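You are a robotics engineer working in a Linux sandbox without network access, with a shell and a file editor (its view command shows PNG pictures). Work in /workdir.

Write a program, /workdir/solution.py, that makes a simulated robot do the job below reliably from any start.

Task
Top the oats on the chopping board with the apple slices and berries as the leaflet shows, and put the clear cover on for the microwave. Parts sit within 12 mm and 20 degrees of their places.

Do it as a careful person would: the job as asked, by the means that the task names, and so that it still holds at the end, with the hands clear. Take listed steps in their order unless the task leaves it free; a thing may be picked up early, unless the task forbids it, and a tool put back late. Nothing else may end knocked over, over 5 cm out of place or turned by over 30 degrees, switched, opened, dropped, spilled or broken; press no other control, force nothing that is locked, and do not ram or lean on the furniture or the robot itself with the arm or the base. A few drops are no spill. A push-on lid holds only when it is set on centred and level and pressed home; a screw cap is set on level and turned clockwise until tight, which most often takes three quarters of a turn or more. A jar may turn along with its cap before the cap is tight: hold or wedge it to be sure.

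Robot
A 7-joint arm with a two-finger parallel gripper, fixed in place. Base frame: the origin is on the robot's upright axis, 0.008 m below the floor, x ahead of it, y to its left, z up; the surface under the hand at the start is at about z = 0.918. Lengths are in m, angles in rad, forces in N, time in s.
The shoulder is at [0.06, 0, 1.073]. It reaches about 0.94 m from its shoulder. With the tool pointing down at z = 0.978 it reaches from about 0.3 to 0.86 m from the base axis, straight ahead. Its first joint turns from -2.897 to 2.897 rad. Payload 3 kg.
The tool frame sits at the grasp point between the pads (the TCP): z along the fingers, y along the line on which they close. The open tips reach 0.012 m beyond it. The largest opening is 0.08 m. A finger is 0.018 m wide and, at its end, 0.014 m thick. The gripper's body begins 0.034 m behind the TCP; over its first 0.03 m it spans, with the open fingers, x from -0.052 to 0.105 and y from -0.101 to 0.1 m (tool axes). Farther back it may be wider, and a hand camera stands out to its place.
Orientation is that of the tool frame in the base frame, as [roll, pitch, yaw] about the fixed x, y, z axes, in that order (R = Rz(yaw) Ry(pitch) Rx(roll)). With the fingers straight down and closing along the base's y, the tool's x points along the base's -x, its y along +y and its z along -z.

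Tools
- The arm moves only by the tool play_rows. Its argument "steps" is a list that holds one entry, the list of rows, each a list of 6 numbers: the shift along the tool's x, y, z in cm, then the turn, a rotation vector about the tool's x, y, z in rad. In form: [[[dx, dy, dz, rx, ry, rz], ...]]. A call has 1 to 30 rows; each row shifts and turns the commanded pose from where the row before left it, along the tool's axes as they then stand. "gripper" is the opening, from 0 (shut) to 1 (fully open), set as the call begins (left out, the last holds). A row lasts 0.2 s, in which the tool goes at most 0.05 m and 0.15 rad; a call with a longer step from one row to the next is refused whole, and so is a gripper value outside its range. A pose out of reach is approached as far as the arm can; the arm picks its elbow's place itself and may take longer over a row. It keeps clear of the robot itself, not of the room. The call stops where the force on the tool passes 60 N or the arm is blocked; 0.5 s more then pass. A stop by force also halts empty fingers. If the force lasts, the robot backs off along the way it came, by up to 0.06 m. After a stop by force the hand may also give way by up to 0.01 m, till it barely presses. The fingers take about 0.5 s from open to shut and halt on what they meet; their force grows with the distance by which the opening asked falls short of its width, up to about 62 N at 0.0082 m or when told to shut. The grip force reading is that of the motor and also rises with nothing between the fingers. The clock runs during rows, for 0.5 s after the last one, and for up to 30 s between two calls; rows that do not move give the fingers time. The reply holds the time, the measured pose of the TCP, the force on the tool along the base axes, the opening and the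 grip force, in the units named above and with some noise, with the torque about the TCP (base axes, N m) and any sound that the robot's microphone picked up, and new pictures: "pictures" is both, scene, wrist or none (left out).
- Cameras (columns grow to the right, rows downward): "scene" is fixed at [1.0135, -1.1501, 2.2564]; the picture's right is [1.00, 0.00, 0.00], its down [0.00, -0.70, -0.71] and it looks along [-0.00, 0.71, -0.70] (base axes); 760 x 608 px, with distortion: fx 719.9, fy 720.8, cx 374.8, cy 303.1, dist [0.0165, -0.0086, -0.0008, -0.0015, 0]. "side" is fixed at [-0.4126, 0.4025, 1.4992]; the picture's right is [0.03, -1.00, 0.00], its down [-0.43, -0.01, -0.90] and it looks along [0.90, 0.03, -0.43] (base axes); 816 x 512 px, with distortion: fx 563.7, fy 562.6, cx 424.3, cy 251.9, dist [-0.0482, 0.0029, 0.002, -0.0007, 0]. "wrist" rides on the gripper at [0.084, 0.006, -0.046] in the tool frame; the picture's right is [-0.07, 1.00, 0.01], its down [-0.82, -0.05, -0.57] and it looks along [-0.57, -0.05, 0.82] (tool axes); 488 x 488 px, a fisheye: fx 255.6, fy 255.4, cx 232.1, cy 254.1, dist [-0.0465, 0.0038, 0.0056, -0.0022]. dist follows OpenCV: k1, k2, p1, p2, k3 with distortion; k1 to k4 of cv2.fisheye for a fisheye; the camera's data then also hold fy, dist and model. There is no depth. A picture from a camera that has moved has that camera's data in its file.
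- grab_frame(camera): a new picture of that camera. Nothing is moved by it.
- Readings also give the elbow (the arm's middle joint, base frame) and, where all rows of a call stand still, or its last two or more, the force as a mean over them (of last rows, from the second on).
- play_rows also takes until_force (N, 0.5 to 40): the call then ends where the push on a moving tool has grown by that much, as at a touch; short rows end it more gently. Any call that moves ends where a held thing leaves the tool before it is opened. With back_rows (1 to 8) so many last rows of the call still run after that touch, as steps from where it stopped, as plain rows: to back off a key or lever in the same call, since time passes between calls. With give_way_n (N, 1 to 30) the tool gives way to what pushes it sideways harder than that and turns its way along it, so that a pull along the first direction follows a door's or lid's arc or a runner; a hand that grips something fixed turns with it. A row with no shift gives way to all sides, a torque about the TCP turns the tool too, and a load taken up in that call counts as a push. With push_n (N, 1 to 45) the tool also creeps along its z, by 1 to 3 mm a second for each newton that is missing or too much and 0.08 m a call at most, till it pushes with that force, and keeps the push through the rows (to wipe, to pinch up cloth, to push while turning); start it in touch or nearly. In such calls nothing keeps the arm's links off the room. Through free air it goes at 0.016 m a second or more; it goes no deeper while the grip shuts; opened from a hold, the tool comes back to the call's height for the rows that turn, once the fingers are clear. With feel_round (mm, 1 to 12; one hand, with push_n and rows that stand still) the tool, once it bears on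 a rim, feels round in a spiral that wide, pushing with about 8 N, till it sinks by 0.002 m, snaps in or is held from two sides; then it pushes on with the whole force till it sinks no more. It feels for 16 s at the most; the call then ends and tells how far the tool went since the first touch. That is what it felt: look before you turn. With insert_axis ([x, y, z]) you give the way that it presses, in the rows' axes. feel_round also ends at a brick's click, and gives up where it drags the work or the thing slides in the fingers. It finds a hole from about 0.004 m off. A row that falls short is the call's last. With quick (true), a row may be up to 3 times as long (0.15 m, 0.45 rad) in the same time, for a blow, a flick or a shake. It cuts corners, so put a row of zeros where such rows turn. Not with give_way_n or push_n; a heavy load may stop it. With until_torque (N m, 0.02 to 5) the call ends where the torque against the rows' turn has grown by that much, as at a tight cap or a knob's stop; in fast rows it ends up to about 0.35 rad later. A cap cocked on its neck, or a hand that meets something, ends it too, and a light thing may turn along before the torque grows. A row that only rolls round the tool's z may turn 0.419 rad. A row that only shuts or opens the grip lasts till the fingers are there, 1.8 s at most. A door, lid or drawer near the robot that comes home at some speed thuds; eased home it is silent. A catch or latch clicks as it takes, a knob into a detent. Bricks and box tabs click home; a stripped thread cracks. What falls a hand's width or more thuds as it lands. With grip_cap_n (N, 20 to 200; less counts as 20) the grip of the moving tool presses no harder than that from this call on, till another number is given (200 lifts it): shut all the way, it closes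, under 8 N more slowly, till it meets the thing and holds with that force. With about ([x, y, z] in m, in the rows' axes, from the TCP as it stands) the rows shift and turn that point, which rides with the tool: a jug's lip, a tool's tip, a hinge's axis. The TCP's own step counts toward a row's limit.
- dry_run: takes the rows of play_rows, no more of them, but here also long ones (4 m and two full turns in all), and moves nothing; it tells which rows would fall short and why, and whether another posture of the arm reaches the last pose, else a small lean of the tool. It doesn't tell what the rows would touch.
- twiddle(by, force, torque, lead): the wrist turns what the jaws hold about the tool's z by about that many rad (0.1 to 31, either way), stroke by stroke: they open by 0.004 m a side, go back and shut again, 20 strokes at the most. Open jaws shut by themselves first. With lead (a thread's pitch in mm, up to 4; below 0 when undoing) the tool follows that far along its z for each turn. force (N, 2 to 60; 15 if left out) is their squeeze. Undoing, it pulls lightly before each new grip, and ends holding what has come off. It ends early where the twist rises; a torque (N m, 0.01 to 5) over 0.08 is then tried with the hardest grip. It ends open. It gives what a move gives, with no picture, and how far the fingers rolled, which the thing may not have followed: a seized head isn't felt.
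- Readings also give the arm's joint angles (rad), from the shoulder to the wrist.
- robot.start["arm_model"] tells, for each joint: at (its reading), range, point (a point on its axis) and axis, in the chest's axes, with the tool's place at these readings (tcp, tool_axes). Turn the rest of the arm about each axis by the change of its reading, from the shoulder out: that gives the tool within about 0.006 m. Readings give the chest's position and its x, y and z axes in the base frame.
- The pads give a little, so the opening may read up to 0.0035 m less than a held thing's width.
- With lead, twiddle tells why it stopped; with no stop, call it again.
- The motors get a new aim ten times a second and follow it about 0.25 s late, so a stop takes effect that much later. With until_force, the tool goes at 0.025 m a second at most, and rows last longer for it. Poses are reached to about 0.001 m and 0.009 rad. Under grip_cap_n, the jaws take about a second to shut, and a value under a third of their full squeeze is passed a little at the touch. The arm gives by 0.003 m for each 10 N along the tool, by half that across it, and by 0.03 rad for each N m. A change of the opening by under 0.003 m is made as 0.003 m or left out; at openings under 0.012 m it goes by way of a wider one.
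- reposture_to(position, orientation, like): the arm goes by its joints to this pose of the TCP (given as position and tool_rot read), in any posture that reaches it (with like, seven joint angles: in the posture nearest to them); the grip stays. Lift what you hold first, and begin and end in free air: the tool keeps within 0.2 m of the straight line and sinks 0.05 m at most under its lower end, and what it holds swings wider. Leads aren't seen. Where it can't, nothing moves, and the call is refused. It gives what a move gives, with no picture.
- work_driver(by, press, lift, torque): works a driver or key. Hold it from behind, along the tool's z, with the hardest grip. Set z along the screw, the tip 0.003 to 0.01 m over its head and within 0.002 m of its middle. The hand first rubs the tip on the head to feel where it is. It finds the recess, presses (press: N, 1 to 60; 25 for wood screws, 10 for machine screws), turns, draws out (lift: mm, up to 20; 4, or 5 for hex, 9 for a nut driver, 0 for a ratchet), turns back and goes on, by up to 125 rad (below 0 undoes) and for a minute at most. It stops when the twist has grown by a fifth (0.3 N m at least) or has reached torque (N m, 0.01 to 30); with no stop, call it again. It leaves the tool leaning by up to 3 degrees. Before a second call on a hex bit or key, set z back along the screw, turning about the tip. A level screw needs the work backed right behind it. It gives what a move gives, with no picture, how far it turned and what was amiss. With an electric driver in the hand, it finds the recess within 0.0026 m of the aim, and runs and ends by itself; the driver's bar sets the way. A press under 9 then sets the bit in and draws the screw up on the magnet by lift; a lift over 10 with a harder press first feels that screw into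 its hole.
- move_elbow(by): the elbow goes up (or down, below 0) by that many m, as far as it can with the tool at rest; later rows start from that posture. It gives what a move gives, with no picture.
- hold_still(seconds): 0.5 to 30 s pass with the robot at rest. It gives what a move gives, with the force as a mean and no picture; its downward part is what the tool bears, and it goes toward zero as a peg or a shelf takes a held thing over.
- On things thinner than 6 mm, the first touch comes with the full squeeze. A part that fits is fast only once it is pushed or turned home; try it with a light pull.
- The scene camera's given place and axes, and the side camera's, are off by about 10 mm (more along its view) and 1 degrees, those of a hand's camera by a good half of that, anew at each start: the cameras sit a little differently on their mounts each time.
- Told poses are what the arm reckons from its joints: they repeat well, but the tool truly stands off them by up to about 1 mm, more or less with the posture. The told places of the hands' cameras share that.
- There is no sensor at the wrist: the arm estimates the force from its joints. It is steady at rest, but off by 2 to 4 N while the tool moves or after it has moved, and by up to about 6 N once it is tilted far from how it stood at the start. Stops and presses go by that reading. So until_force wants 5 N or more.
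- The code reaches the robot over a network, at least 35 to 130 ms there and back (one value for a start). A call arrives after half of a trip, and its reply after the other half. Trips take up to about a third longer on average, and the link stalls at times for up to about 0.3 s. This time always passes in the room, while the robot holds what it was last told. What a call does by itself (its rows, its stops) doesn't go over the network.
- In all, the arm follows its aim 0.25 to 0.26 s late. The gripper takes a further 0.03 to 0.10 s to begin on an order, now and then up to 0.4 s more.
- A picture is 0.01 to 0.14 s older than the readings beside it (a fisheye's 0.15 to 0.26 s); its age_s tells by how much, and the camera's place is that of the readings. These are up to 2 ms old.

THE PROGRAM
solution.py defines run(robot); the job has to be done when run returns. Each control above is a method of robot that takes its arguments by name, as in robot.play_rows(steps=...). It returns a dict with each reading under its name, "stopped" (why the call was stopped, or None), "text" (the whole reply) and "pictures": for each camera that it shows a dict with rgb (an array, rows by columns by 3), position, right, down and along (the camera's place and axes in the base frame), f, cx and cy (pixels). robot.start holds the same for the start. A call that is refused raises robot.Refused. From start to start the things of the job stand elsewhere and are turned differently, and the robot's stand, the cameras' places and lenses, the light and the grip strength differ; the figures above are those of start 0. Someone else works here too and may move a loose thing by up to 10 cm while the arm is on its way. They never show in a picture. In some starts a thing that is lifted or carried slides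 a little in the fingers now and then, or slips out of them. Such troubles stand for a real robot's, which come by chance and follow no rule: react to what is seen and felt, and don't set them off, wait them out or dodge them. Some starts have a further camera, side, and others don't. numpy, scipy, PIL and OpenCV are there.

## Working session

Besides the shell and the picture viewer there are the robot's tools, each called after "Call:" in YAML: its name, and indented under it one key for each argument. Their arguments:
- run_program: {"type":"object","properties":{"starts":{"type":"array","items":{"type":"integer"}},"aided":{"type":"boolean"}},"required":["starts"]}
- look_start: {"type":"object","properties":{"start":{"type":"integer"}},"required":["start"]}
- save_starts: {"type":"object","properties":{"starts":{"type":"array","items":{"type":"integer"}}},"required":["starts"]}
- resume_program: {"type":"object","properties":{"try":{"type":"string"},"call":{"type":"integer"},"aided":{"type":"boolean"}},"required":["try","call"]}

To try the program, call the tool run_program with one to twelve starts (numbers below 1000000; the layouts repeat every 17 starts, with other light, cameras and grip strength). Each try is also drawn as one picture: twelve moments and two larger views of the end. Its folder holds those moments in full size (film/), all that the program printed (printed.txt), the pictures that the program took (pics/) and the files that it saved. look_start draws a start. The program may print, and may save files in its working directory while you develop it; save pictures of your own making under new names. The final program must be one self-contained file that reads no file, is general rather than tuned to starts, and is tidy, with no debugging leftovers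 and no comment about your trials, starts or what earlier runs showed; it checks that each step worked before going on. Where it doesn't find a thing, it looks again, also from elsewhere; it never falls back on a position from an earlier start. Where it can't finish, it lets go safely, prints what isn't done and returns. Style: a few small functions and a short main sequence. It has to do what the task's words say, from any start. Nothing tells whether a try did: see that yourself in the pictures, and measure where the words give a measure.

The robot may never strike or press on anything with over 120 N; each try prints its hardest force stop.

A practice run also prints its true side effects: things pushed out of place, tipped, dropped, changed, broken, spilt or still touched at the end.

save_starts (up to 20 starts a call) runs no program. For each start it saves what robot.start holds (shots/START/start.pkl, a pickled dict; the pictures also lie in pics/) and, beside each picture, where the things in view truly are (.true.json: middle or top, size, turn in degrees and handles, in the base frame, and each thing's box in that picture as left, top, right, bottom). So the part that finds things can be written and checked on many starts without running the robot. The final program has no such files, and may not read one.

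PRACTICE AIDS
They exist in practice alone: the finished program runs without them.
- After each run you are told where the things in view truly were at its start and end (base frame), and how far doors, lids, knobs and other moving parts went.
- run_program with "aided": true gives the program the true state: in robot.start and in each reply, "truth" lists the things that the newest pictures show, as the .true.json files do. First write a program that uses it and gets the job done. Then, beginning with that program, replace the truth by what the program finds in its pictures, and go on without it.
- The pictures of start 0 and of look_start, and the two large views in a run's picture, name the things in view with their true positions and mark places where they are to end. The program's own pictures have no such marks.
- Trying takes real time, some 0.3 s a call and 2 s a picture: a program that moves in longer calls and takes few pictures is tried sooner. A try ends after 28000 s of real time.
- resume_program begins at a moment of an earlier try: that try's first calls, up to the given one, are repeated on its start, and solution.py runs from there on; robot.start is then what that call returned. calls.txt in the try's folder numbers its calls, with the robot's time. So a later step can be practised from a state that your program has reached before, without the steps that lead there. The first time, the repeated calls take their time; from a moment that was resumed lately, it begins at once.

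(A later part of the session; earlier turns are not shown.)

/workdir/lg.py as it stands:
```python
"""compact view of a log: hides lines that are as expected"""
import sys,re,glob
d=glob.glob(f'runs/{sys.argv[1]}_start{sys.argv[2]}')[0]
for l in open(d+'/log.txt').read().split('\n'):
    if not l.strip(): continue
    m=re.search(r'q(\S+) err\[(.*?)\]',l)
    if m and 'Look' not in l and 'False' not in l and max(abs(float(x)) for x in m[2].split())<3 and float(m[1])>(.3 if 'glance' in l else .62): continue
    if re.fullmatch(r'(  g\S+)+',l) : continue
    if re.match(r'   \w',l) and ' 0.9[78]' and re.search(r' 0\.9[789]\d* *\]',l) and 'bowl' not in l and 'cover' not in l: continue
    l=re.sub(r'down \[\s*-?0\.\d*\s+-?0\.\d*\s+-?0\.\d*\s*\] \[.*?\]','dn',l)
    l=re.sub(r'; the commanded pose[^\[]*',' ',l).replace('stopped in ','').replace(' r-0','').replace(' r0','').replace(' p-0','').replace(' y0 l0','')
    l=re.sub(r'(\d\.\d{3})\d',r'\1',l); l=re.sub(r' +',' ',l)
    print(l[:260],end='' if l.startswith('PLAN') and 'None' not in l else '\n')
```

Call:
resume_program:
  try: "034_start116"
  call: 102
  aided: true

```text
start 116: the program ran to its end; ended at 187 s after 2 calls; force stops 0; side effects: none; picture: runs/035_start116/film.png
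truly, at the start (base frame, m): oat bowl middle [0.474, 0.44, 0.947], turned -32.0 degrees; apple slice middle [0.29, 0.42, 0.909], turned 117.0 degrees; blackberry middle [0.564, 0.561, 0.911], turned -101.0 degrees; apple slice middle [0.626, 0.474, 0.908], turned -39.0 degrees; blackberry middle [0.663, 0.341, 0.911], turned -77.0 degrees; apple slice middle [0.485, 0.26, 0.908], turned 33.0 degrees; blackberry middle [0.468, 0.614, 0.911], turned 60.0 degrees; raspberry middle [0.434, 0.637, 0.911], turned -11.0 degrees; microwave cover middle [0.321, 0.58, 0.946], turned 180.0 degrees; apple middle [0.155, 0.628, 0.933], turned -55.0 degrees
truly, at the end (base frame, m): oat bowl middle [0.474, 0.44, 0.947], turned -32.0 degrees; apple slice middle [0.266, 0.338, 0.909], turned -69.0 degrees; blackberry middle [0.564, 0.561, 0.911], turned -101.0 degrees; apple slice middle [0.626, 0.474, 0.908], turned -39.0 degrees; blackberry middle [0.663, 0.341, 0.911], turned -77.0 degrees; apple slice middle [0.496, 0.474, 0.974], turned 57.0 degrees; blackberry middle [0.468, 0.614, 0.911], turned 60.0 degrees; raspberry middle [0.434, 0.637, 0.911], turned -11.0 degrees; microwave cover middle [0.321, 0.58, 0.946], turned 180.0 degrees; chopping board middle [0.436, 0.474, 0.907], turned -40.0 degrees; apple middle [0.155, 0.628, 0.933], turned -55.0 degrees; leaflet middle [0.49, 0.767, 1.037], turned -40.0 degrees
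truly, parts that move: kitchen scale tare button slides from 0 (shut) to 2 (open) mm: -0 at the start, -0 to -0 on the way, -0 at the end
KeyError: 'wrist'
```

Call:
run_program:
  starts: [203,118,220,200]
  aided: true

```text
start 203: the program ran to its end; ended at 690 s after 457 calls; force stops 0; side effects: none; picture: runs/036_start203/film.png
truly, at the start (base frame, m): oat bowl middle [0.478, 0.23, 0.946], turned -153.0 degrees; apple slice middle [0.417, 0.363, 0.928], turned 38.0 degrees; blackberry middle [0.596, 0.457, 0.932], turned -81.0 degrees; apple slice middle [0.597, 0.52, 0.914], turned 94.0 degrees; blackberry middle [0.526, 0.439, 0.932], turned 28.0 degrees; apple slice middle [0.755, 0.334, 0.915], turned -134.0 degrees; blackberry middle [0.533, 0.592, 0.917], turned 122.0 degrees; raspberry middle [0.62, 0.401, 0.931], turned -82.0 degrees; microwave cover middle [0.358, 0.496, 0.953], turned -83.0 degrees; chopping board middle [0.48, 0.459, 0.913], turned -48.0 degrees
truly, at the end (base frame, m): oat bowl middle [0.436, 0.23, 0.939], turned -152.0 degrees; apple slice middle [0.458, 0.265, 0.967], turned 58.0 degrees; blackberry middle [0.416, 0.269, 0.97], turned -54.0 degrees; apple slice middle [0.395, 0.233, 0.967], turned 177.0 degrees; blackberry middle [0.479, 0.229, 0.97], turned -49.0 degrees; apple slice middle [0.456, 0.193, 0.967], turned 118.0 degrees; blackberry middle [0.411, 0.193, 0.97], turned 134.0 degrees; raspberry middle [0.432, 0.232, 0.969], turned -168.0 degrees; microwave cover middle [0.439, 0.232, 0.997], turned -113.0 degrees; chopping board middle [0.48, 0.46, 0.913], turned -48.0 degrees
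truly, parts that move: kitchen scale tare button slides from 0 (shut) to 2 (open) mm: -0 at the start, -0 to -0 on the way, -0 at the end
The oats are topped and covered.

start 118: the program ran to its end; ended at 669 s after 438 calls; force stops 0; side effects: none; picture: runs/036_start118/film.png
truly, at the start (base frame, m): oat bowl middle [0.454, 0.211, 0.939], turned -148.0 degrees; apple slice middle [0.417, 0.363, 0.928], turned 38.0 degrees; blackberry middle [0.596, 0.457, 0.932], turned -81.0 degrees; apple slice middle [0.597, 0.52, 0.914], turned 94.0 degrees; blackberry middle [0.526, 0.439, 0.932], turned 28.0 degrees; apple slice middle [0.747, 0.328, 0.915], turned -128.0 degrees; blackberry middle [0.533, 0.592, 0.917], turned 122.0 degrees; raspberry middle [0.62, 0.401, 0.931], turned -82.0 degrees; microwave cover middle [0.358, 0.496, 0.953], turned -83.0 degrees; apple middle [0.204, 0.657, 0.939], turned -164.0 degrees; pot holder middle [0.127, 0.818, 0.909], its own corners [[-0.016, 0.835, 0.91], [0.092, 0.681, 0.909], [0.262, 0.801, 0.909], [0.154, 0.954, 0.91]], 100% lying open; chopping board middle [0.48, 0.459, 0.913], turned -48.0 degrees
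truly, at the end (base frame, m): oat bowl middle [0.454, 0.211, 0.939], turned -148.0 degrees; apple slice middle [0.475, 0.177, 0.967], turned -58.0 degrees; blackberry middle [0.432, 0.249, 0.97], turned -50.0 degrees; apple slice middle [0.414, 0.209, 0.967], turned -177.0 degrees; blackberry middle [0.499, 0.213, 0.97], turned -44.0 degrees; apple slice middle [0.474, 0.248, 0.967], turned -118.0 degrees; blackberry middle [0.432, 0.167, 0.97], turned 139.0 degrees; raspberry middle [0.45, 0.213, 0.969], turned -163.0 degrees; microwave cover middle [0.453, 0.204, 1.0], turned -109.0 degrees; chopping board middle [0.48, 0.459, 0.913], turned -48.0 degrees
truly, parts that move: kitchen scale tare button slides from 0 (shut) to 2 (open) mm: -0 at the start, -0 to -0 on the way, -0 at the end
The oats are topped and covered.

start 220: the program ran to its end; ended at 725 s after 459 calls; force stops 0; side effects: none; picture: runs/036_start220/film.png
truly, at the start (base frame, m): oat bowl middle [0.487, 0.238, 0.948], turned -154.0 degrees; apple slice middle [0.417, 0.363, 0.928], turned 38.0 degrees; blackberry middle [0.596, 0.458, 0.932], turned -81.0 degrees; apple slice middle [0.597, 0.52, 0.914], turned 94.0 degrees; blackberry middle [0.526, 0.44, 0.932], turned 28.0 degrees; apple slice middle [0.755, 0.334, 0.915], turned -136.0 degrees; blackberry middle [0.532, 0.592, 0.917], turned 122.0 degrees; raspberry middle [0.62, 0.401, 0.931], turned -82.0 degrees; microwave cover middle [0.358, 0.496, 0.953], turned -83.0 degrees; apple middle [0.203, 0.657, 0.939], turned -164.0 degrees; chopping board middle [0.479, 0.459, 0.913], turned -48.0 degrees; leaflet middle [0.576, 0.741, 1.04], turned -48.0 degrees
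truly, at the end (base frame, m): oat bowl middle [0.474, 0.182, 0.939], turned -154.0 degrees; apple slice middle [0.491, 0.146, 0.967], turned -65.0 degrees; blackberry middle [0.455, 0.221, 0.97], turned -56.0 degrees; apple slice middle [0.433, 0.186, 0.967], turned 175.0 degrees; blackberry middle [0.517, 0.18, 0.97], turned -51.0 degrees; apple slice middle [0.498, 0.216, 0.967], turned -125.0 degrees; blackberry middle [0.448, 0.146, 0.97], turned 132.0 degrees; raspberry middle [0.471, 0.183, 0.969], turned -169.0 degrees; microwave cover middle [0.477, 0.182, 0.997], turned -118.0 degrees; chopping board middle [0.48, 0.46, 0.913], turned -48.0 degrees; quarter-cup measure middle [0.828, 0.286, 0.917], turned 6.0 degrees; spoon middle [0.747, 0.517, 0.914], turned -142.0 degrees
The oats are topped and covered.

start 200: the program ran to its end; ended at 702 s after 426 calls; force stops 0; side effects: none; picture: runs/036_start200/film.png
truly, at the start (base frame, m): oat bowl middle [0.459, 0.31, 0.947], turned 39.0 degrees; apple slice middle [0.548, 0.451, 0.925], turned 51.0 degrees; blackberry middle [0.586, 0.257, 0.929], turned -6.0 degrees; apple slice middle [0.612, 0.521, 0.925], turned -71.0 degrees; blackberry middle [0.682, 0.249, 0.929], turned -136.0 degrees; apple slice middle [0.771, 0.275, 0.925], turned 50.0 degrees; blackberry middle [0.636, 0.186, 0.929], turned -150.0 degrees; raspberry middle [0.618, 0.399, 0.928], turned 2.0 degrees; microwave cover middle [0.372, 0.506, 0.95], turned 19.0 degrees
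truly, at the end (base frame, m): oat bowl middle [0.489, 0.357, 0.951], turned 38.0 degrees; apple slice middle [0.529, 0.362, 0.978], turned 8.0 degrees; blackberry middle [0.445, 0.35, 0.982], turned 47.0 degrees; apple slice middle [0.464, 0.389, 0.978], turned 127.0 degrees; blackberry middle [0.506, 0.398, 0.982], turned -128.0 degrees; apple slice middle [0.474, 0.319, 0.978], turned -112.0 degrees; blackberry middle [0.515, 0.322, 0.982], turned -96.0 degrees; raspberry middle [0.487, 0.354, 0.981], turned -133.0 degrees; microwave cover middle [0.488, 0.356, 1.008], turned -3.0 degrees; chopping board middle [0.547, 0.422, 0.911], turned -52.0 degrees; apple middle [0.287, 0.636, 0.937], turned -139.0 degrees; leaflet middle [0.667, 0.697, 1.043], turned -51.0 degrees
truly, parts that move: kitchen scale tare button slides from 0 (shut) to 2 (open) mm: -0 at the start, -0 to -0 on the way, -0 at the end
The oats are topped and covered.
```

```bash
cd /workdir; ls; wc -l src/*; python3 lg.py 036 118 | tail -60
```

```text
common.py
data
dev.py
ed.py
ev.py
exp
geo.py
lg.py
lib.py
mk.sh
odd.sh
p.py
p1.py
p2.py
p3.py
p4.py
p5.py
p6.py
p7.py
pics
runs
shots
solution.py
src
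src_v1
src_v2
src_v3
start0
t1.py
t10.py
t11.py
t12.py
t13.py
t14.py
t15.py
t16.py
t17.py
t18.py
t19.py
t2.py
t20.py
t21.py
t22.py
t23.py
t24.py
t25.py
t26.py
t27.py
t28.py
t29.py
t3.py
t30.py
t31.py
t32.py
t33.py
t34.py
t35.py
t4.py
t5.py
t6.py
t7.py
t8.py
t9.py
v
   71 src/a_head.py
  113 src/b_view.py
   48 src/c_board.py
  209 src/d_things.py
  111 src/e_room.py
  190 src/f_arm.py
  233 src/g_kitchen.py
  298 src/h_handle.py
  146 src/i_job.py
 1419 total
SURVEY 37 0.906 42 
 bowl [0.453 0.210 0.973 ] y212 l0 q0.72 
 cover [0.358 0.496 0.986 ] q0.87 
 raspb [0.620 0.400 0.930] q0.78 
 apple [0.416 0.362 0.928 ] y40 l0 q0.98 
 apple [0.598 0.519 0.914 ] y95 l0 q0.98 
 apple(skin) [0.746 0.329 0.914 ] y232 l0 q0.94 
 black [0.525 0.443 0.931 ] q0.97 
 black [0.597 0.458 0.931 ] q0.93 
 black [0.534 0.593 0.917 ] q0.90
PLAN 48 t 105.8 apple slice [0.418 0.364 0.940] h-141 p9 w-6 wd0.018 sl0.013 c0.96 -> [0.476 0.174 0.980] h122 p9 w-81 dn g0.0>17.7@17.4 B dn B g25.0>24.7@0.2 g0.0>0.0@51.2 g25.0>25.0@0.0
PLAN 90 t 166.2 apple slice [0.746 0.330 0.922] h142 p-17 w-64 wd0.046 sl0.013 c0.14 -> [0.617 0.293 0.936] h-90 p49 w62 dn g0.0>44.5@15.9 dn g53.0>53.3@0.1 g0.0>0.0@3.8 g53.0>52.5@0.2
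PLAN 131 t 229.4 apple slice [0.618 0.289 0.935 ] h5 w158 wd0.018 sl0.013 c0.02 -> [0.473 0.247 0.975 ] h-118 w31 dn g0.0>17.9@14.6 B dn B g25.0>25.0@0.0 g0.0>0.0@45.9 g25.0>25.0@0.0
PLAN 172 t 285.1 apple slice [0.601 0.521 0.921 ] h-144 w-8 wd0.041 sl0.013 c1.66 -> [0.387 0.667 0.936 ] h-147 w-31 dn g0.0>39.8@17.0 dn g48.0>47.6@0.1 g0.0>0.0@0.0 g48.0>47.8@0.0
PLAN 212 t 348.1 apple slice [0.383 0.668 0.935 ] h-91 w25 wd0.018 sl0.013 c0.00 -> [0.413 0.208 0.975 ] h3 w152 dn g0.0>17.7@18.0 B dn B g25.0>24.7@0.1 g0.0>0.0@50.4 g25.0>25.0@0.1
PLAN 254 t 403.6 raspberry [0.619 0.397 0.934] h-105 w40 wd0.021 sl0.013 c0.22 -> [0.447 0.212 0.974] h174 w-35 dn g27.0>27.0@0.1 g24.6>23.9@0.0 g21.5>21.1@0.1 g26.1>26.0@0.1 g23.6>22.9@0.0 g20.5>20.3@1.8 B dn B g24.0>24.2@0.1
PLAN 292 t 472.6 blackberry [0.525 0.439 0.935 ] h-105 w32 wd0.022 sl0.013 c0.00 -> [0.498 0.213 0.975 ] h-178 w-24 dn g28.0>28.1@0.0 g25.7>25.2@0.1 g22.8>22.1@0.1 g27.1>27.3@0.1 g24.9>24.2@0.1 g21.8>21.6@2.2 B dn B g25.0>24.4@0.0
PLAN 332 t 527.6 blackberry [0.595 0.457 0.935 ] h-90 w50 wd0.022 sl0.013 c0.00 -> [0.431 0.248 0.975 ] h-58 w88 dn g28.0>27.6@0.0 g25.2>24.4@0.0 g22.0>21.6@1.5 B dn B g25.0>24.7@0.1
PLAN 372 t 582.1 blackberry [0.533 0.592 0.921 ] h-135 w-6 wd0.022 sl0.013 c0.03 -> [0.433 0.169 0.971] h-118 w38 dn g28.0>27.8@0.1 g25.4>24.7@0.0 g22.3>21.8@0.7 g26.8>26.8@0.0 g24.4>23.9@0.0 g21.5>21.3@2.6 B STOP 391 row 1: the force on the tool changed by as much as was asked [0.433, 0.169, 0.974] [-0.5, -0.2, 2.9] 0.021 3.3
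 down [-0.1 0.2 2.5] [-0.5, -0.2, 2.9] B g25.0>25.2@0.1
 m94 bowl [0.454 0.208 0.973] y0 l4 q0.58 err[ 0.6 -0.4 0.9] tilt0
PLAN 412 t 633.7 cover [0.358 0.496 0.981 ] h-75 w46 wd0.028 sl0.02 c0.00 -> [0.454 0.204 1.028] h-103 p-4 r-1 w50 dn g0.0>25.7@20.0 B dn g35.0>34.6@0.1
```

```bash
cd /workdir; cat src/a_head.py src/b_view.py src/c_board.py
```

```text
"""Top the oats with apple slices and berries as the leaflet shows, then cover the bowl.

Everything is found with the wrist camera. Lengths are in m, angles in rad, forces in N.
"""
import contextlib
import copy
import itertools
import warnings
from dataclasses import dataclass, field, replace

import cv2
import numpy as np
from scipy import ndimage
from scipy.optimize import least_squares
from scipy.spatial.transform import Rotation

warnings.simplefilter("ignore", RuntimeWarning)  # what no picture shows is NaN
RNG = np.random.default_rng(0)
UP = np.array([0.0, 0.0, 1.0])
SHOULDER = np.array([0.06, 0.0, 1.073])
UPPER_ARM, FOREARM, WRIST_OFFSET, FLANGE = 0.327, 0.393, 0.088, 0.207
NOMINAL_COUNTER = 0.918


# ---------------------------------------------------------------- geometry

def direction(angle):
    return np.stack([np.cos(angle), np.sin(angle), np.zeros_like(angle)], -1)


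def bearing(vector):
    return np.arctan2(vector[1], vector[0])


def wrap(angle, low=-np.pi):
    return (angle - low) % (2 * np.pi) + low


def span(vectors):
    """Horizontal length."""
    return np.hypot(vectors[..., 0], vectors[..., 1])


def turn(rotvec):
    return Rotation.from_rotvec(rotvec).as_matrix()


def circle(radius, z=0.0, count=32):
    return radius * direction(np.linspace(0, 2 * np.pi, count, endpoint=False)) + z * UP


def level_grid(centre, yaw, half_x, half_y, cell):
    x, y = np.meshgrid(np.arange(-half_x, half_x, cell), np.arange(-half_y, half_y, cell))
    return centre + x[..., None] * direction(yaw) + y[..., None] * direction(yaw + np.pi / 2)


def disc(radius, cell):
    points = level_grid(0 * UP, 0, radius, radius, cell).reshape(-1, 3)
    return points[span(points) < radius]


def maximise(score, start, spread, rounds=14, samples=160):
    """Cross-entropy search; score rates a batch of parameter vectors."""
    best, spread = np.array(start, float), np.array(spread, float)
    for _ in range(rounds):
        trials = best + spread * RNG.standard_normal((samples, len(best)))
        elite = trials[np.argsort(-np.nan_to_num(score(trials), nan=-9))[:samples // 10]]
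        best, spread = elite.mean(0), 0.35 * spread + 0.65 * elite.std(0)
    return best, np.nan_to_num(score(best[None])[0], nan=-9)


# ---------------------------------------------------------------- pictures

# The log of the light behind each pixel value; the camera squeezes its highlights.
LOG_LIGHT = np.log([8 + value + max(value - 180, 0) ** 2 / 60 for value in range(256)], dtype=np.float32)


class View:
    """A picture of the fisheye wrist camera, as log colours; NaN up to hand_end on the tool's z."""

    mount_error = np.zeros(6)  # shift and turn in the camera's axes, see calibrate()

    def __init__(self, picture, tcp, tool, hand_end):
        self.told_axes = Rotation.from_matrix(
            np.column_stack([picture["right"], picture["down"], picture["along"]])).as_matrix()
        self.told_place = np.array(picture["position"])
        self.focal = np.array([picture["f"], picture["fy"]])
        self.middle = np.array([picture["cx"], picture["cy"]])
        self.distortion = np.array(picture["dist"], float)
        self.rgb = picture["rgb"]
        pixels = np.indices(self.rgb.shape[:2])[::-1].reshape(2, -1).T
        rays = self.rays(pixels) @ self.told_axes.T @ tool
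        lens = (self.told_place - tcp) @ tool
        on_hand = -rays[:, 0] * (hand_end - lens[2]) > rays[:, 2] * (lens[0] - 0.012)
        unseen = on_hand | (span(pixels - self.middle) > 0.484 * len(self.rgb))
        self.image = LOG_LIGHT[self.rgb]
        self.image[unseen.reshape(self.rgb.shape[:2])] = np.nan

    @property
    def axes(self):
        return self.told_axes @ turn(self.mount_error[3:])

    @property
    def place(self):
        return self.told_place + self.told_axes @ self.mount_error[:3]

    def rays(self, pixels):
        """Unit rays through these pixels, in the camera's axes."""
        flat = (np.reshape(pixels, (-1, 1, 2)) - self.middle) / self.focal
        flat = cv2.fisheye.undistortPoints(np.ascontiguousarray(flat), np.eye(3), self.distortion)
        rays = np.c_[flat[:, 0], np.ones(len(flat))]
        return rays / np.linalg.norm(rays, axis=1, keepdims=True)

    def pixels(self, points):
        local = (points - self.place) @ self.axes
        radius = span(local) + 1e-9
        angle = np.minimum(np.arctan2(radius, local[..., 2]), 1.3)
        scale = angle * np.polyval([*self.distortion[::-1], 1], angle ** 2) / radius
        return (local[..., :2] * scale[..., None] * self.focal + self.middle).astype(np.float32)

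    def colours(self, points):
        """The log colours seen at a two-dimensional array of points of the room."""
        return cv2.remap(self.image, self.pixels(points), None, cv2.INTER_LINEAR, borderValue=(np.nan,) * 3)

    def without(self, points):
        """This view, less the part that a body with these corners hides."""
        view = copy.copy(self)
        hull = cv2.convexHull(self.pixels(points).astype(np.int32))
        view.image = cv2.fillConvexPoly(self.image.copy(), hull, (np.nan,) * 3)
        return view


def matched_rays(views):
    """Rows of (view, other view, ray, other ray) for the features that two views share."""
    sift = cv2.SIFT_create(1500, contrastThreshold=0.02)
    features = {}
    for index, view in enumerate(views):
        keys, codes = sift.detectAndCompute(cv2.cvtColor(view.rgb, cv2.COLOR_RGB2GRAY), None)
        if len(keys) > 1:
            features[index] = view.rays([key.pt for key in keys]), codes
    return np.array([[i, j, *features[i][0][best.queryIdx], *features[j][0][best.trainIdx]]
                     for i, j in itertools.combinations(features, 2)
                     for best, second in cv2.BFMatcher().knnMatch(features[i][1], features[j][1], 2)
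                     if best.distance < 0.7 * second.distance])


def triangulate(views, matches, mount_error):
    """Where matched rays meet, the angle by which they miss, and whether they cross well."""
    told = np.array([view.told_axes for view in views])
    axes = told @ turn(mount_error[3:])
    places = np.array([view.told_place for view in views]) + told @ mount_error[:3]
    i, j = matches[:, :2].astype(int).T
    first = np.einsum("nab,nb->na", axes[i], matches[:, 2:5])
    second = np.einsum("nab,nb->na", axes[j], matches[:, 5:8])
    normal, base = np.cross(first, second), places[j] - places[i]
    sine = np.linalg.norm(normal, axis=1) + 1e-9
    far_i = (np.cross(base, second) * normal).sum(1) / sine ** 2
    far_j = (np.cross(base, first) * normal).sum(1) / sine ** 2
    points = (places[i] + first * far_i[:, None] + places[j] + second * far_j[:, None]) / 2
    miss = (base * normal).sum(1) / sine / np.hypot(far_i, far_j)
    near = np.minimum(far_i, far_j)
    return points, miss, (near > 0.06) & (near < 0.8) & (sine > 0.1)


def calibrate(views):
    """Find how the camera truly sits on the hand; returns the feature points of the room."""
    matches, error = matched_rays(views), np.zeros(6)
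    stiffness = np.repeat([0.3, 0.15], 3)
    for tolerance in (0.04, 0.008, 0.004):
        _, miss, sound = triangulate(views, matches, error)
        kept = matches[sound & (abs(miss) < tolerance)]
        error = least_squares(lambda e: np.r_[triangulate(views, kept, e)[1], e * stiffness],
                              error, loss="soft_l1", f_scale=tolerance / 4).x
    View.mount_error = error
    return triangulate(views, kept, error)[0]


def blur(image, sigma):
    """Gaussian blur that passes over NaN."""
    known = np.isfinite(image)
    total = cv2.GaussianBlur(np.where(known, image, 0).astype(np.float32), (0, 0), sigma)
    return total / cv2.GaussianBlur(known.astype(np.float32), (0, 0), sigma)


# ---------------------------------------------------------------- board

BOARD_HALF = np.array([0.25, 0.12])
BOARD_THICKNESS = 0.014


def woodiness(colours):
    """High for bright tan; not for red."""
    return np.minimum(colours @ [1.5, 0.5, -1.5], colours @ [-3, 5, -1.5] + 2)


def board_edges(boards, margin):
    """Points round boards given as rows of (x, y, z, yaw, half length, half width)."""
    along = np.linspace(-0.95, 0.95, 30)
    ones = np.ones_like(along)
    yaw = boards[:, 3:4]
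    x = np.r_[along, along, ones, -ones] * (boards[:, 4:5] + margin)
    y = np.r_[ones, -ones, along, along] * (boards[:, 5:6] + margin)
    return boards[:, None, :3] + x[..., None] * direction(yaw) + y[..., None] * direction(yaw + np.pi / 2)


def fit_board(views, board, margins):
    def score(boards):
        inner, outer = board_edges(boards, -margin), board_edges(boards, margin)
        steps = np.array([woodiness(view.colours(inner)) - woodiness(view.colours(outer)) for view in views])
        contrast = np.nan_to_num(np.nanmean(np.tanh(steps / 0.5), 0)).mean(1)
        return contrast - 5 * np.maximum(abs(boards[:, 4:] / BOARD_HALF - 1) - 0.12, 0).sum(1)

    for margin in margins:
        board, quality = maximise(score, board, margin * np.array([1, 1, 0, 4, 1, 1]))
    return board, quality


def spot_board(views, counter_z=NOMINAL_COUNTER):
    """The best wood-coloured rectangle on the counter, and how clearly it stands out."""
    cell, guesses = 0.008, []
    size = 2 * (BOARD_HALF / cell).astype(int) + 1
    for yaw in np.arange(0, np.pi, 0.1):
        grid = level_grid((counter_z + BOARD_THICKNESS) * UP, yaw, 1.2, 1.2, cell)
        wood = np.nanmean([woodiness(view.colours(grid)) for view in views], 0)
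        wood = np.nan_to_num(np.clip(wood - np.nanmedian(wood), 0, 0.8))
        contrast = cv2.blur(wood, size) - cv2.blur(wood, size + 12)
        guesses.append((contrast.max(), [*grid.reshape(-1, 3)[contrast.argmax()], yaw, *BOARD_HALF]))
    guess = max(guesses)[1]
    starts = guess + np.linspace(-0.12, 0.12, 7)[:, None] * np.r_[direction(guess[3]), 0, 0, 0]
    return max((fit_board(views, start, (0.025, 0.01)) for start in starts), key=lambda found: found[1])
```

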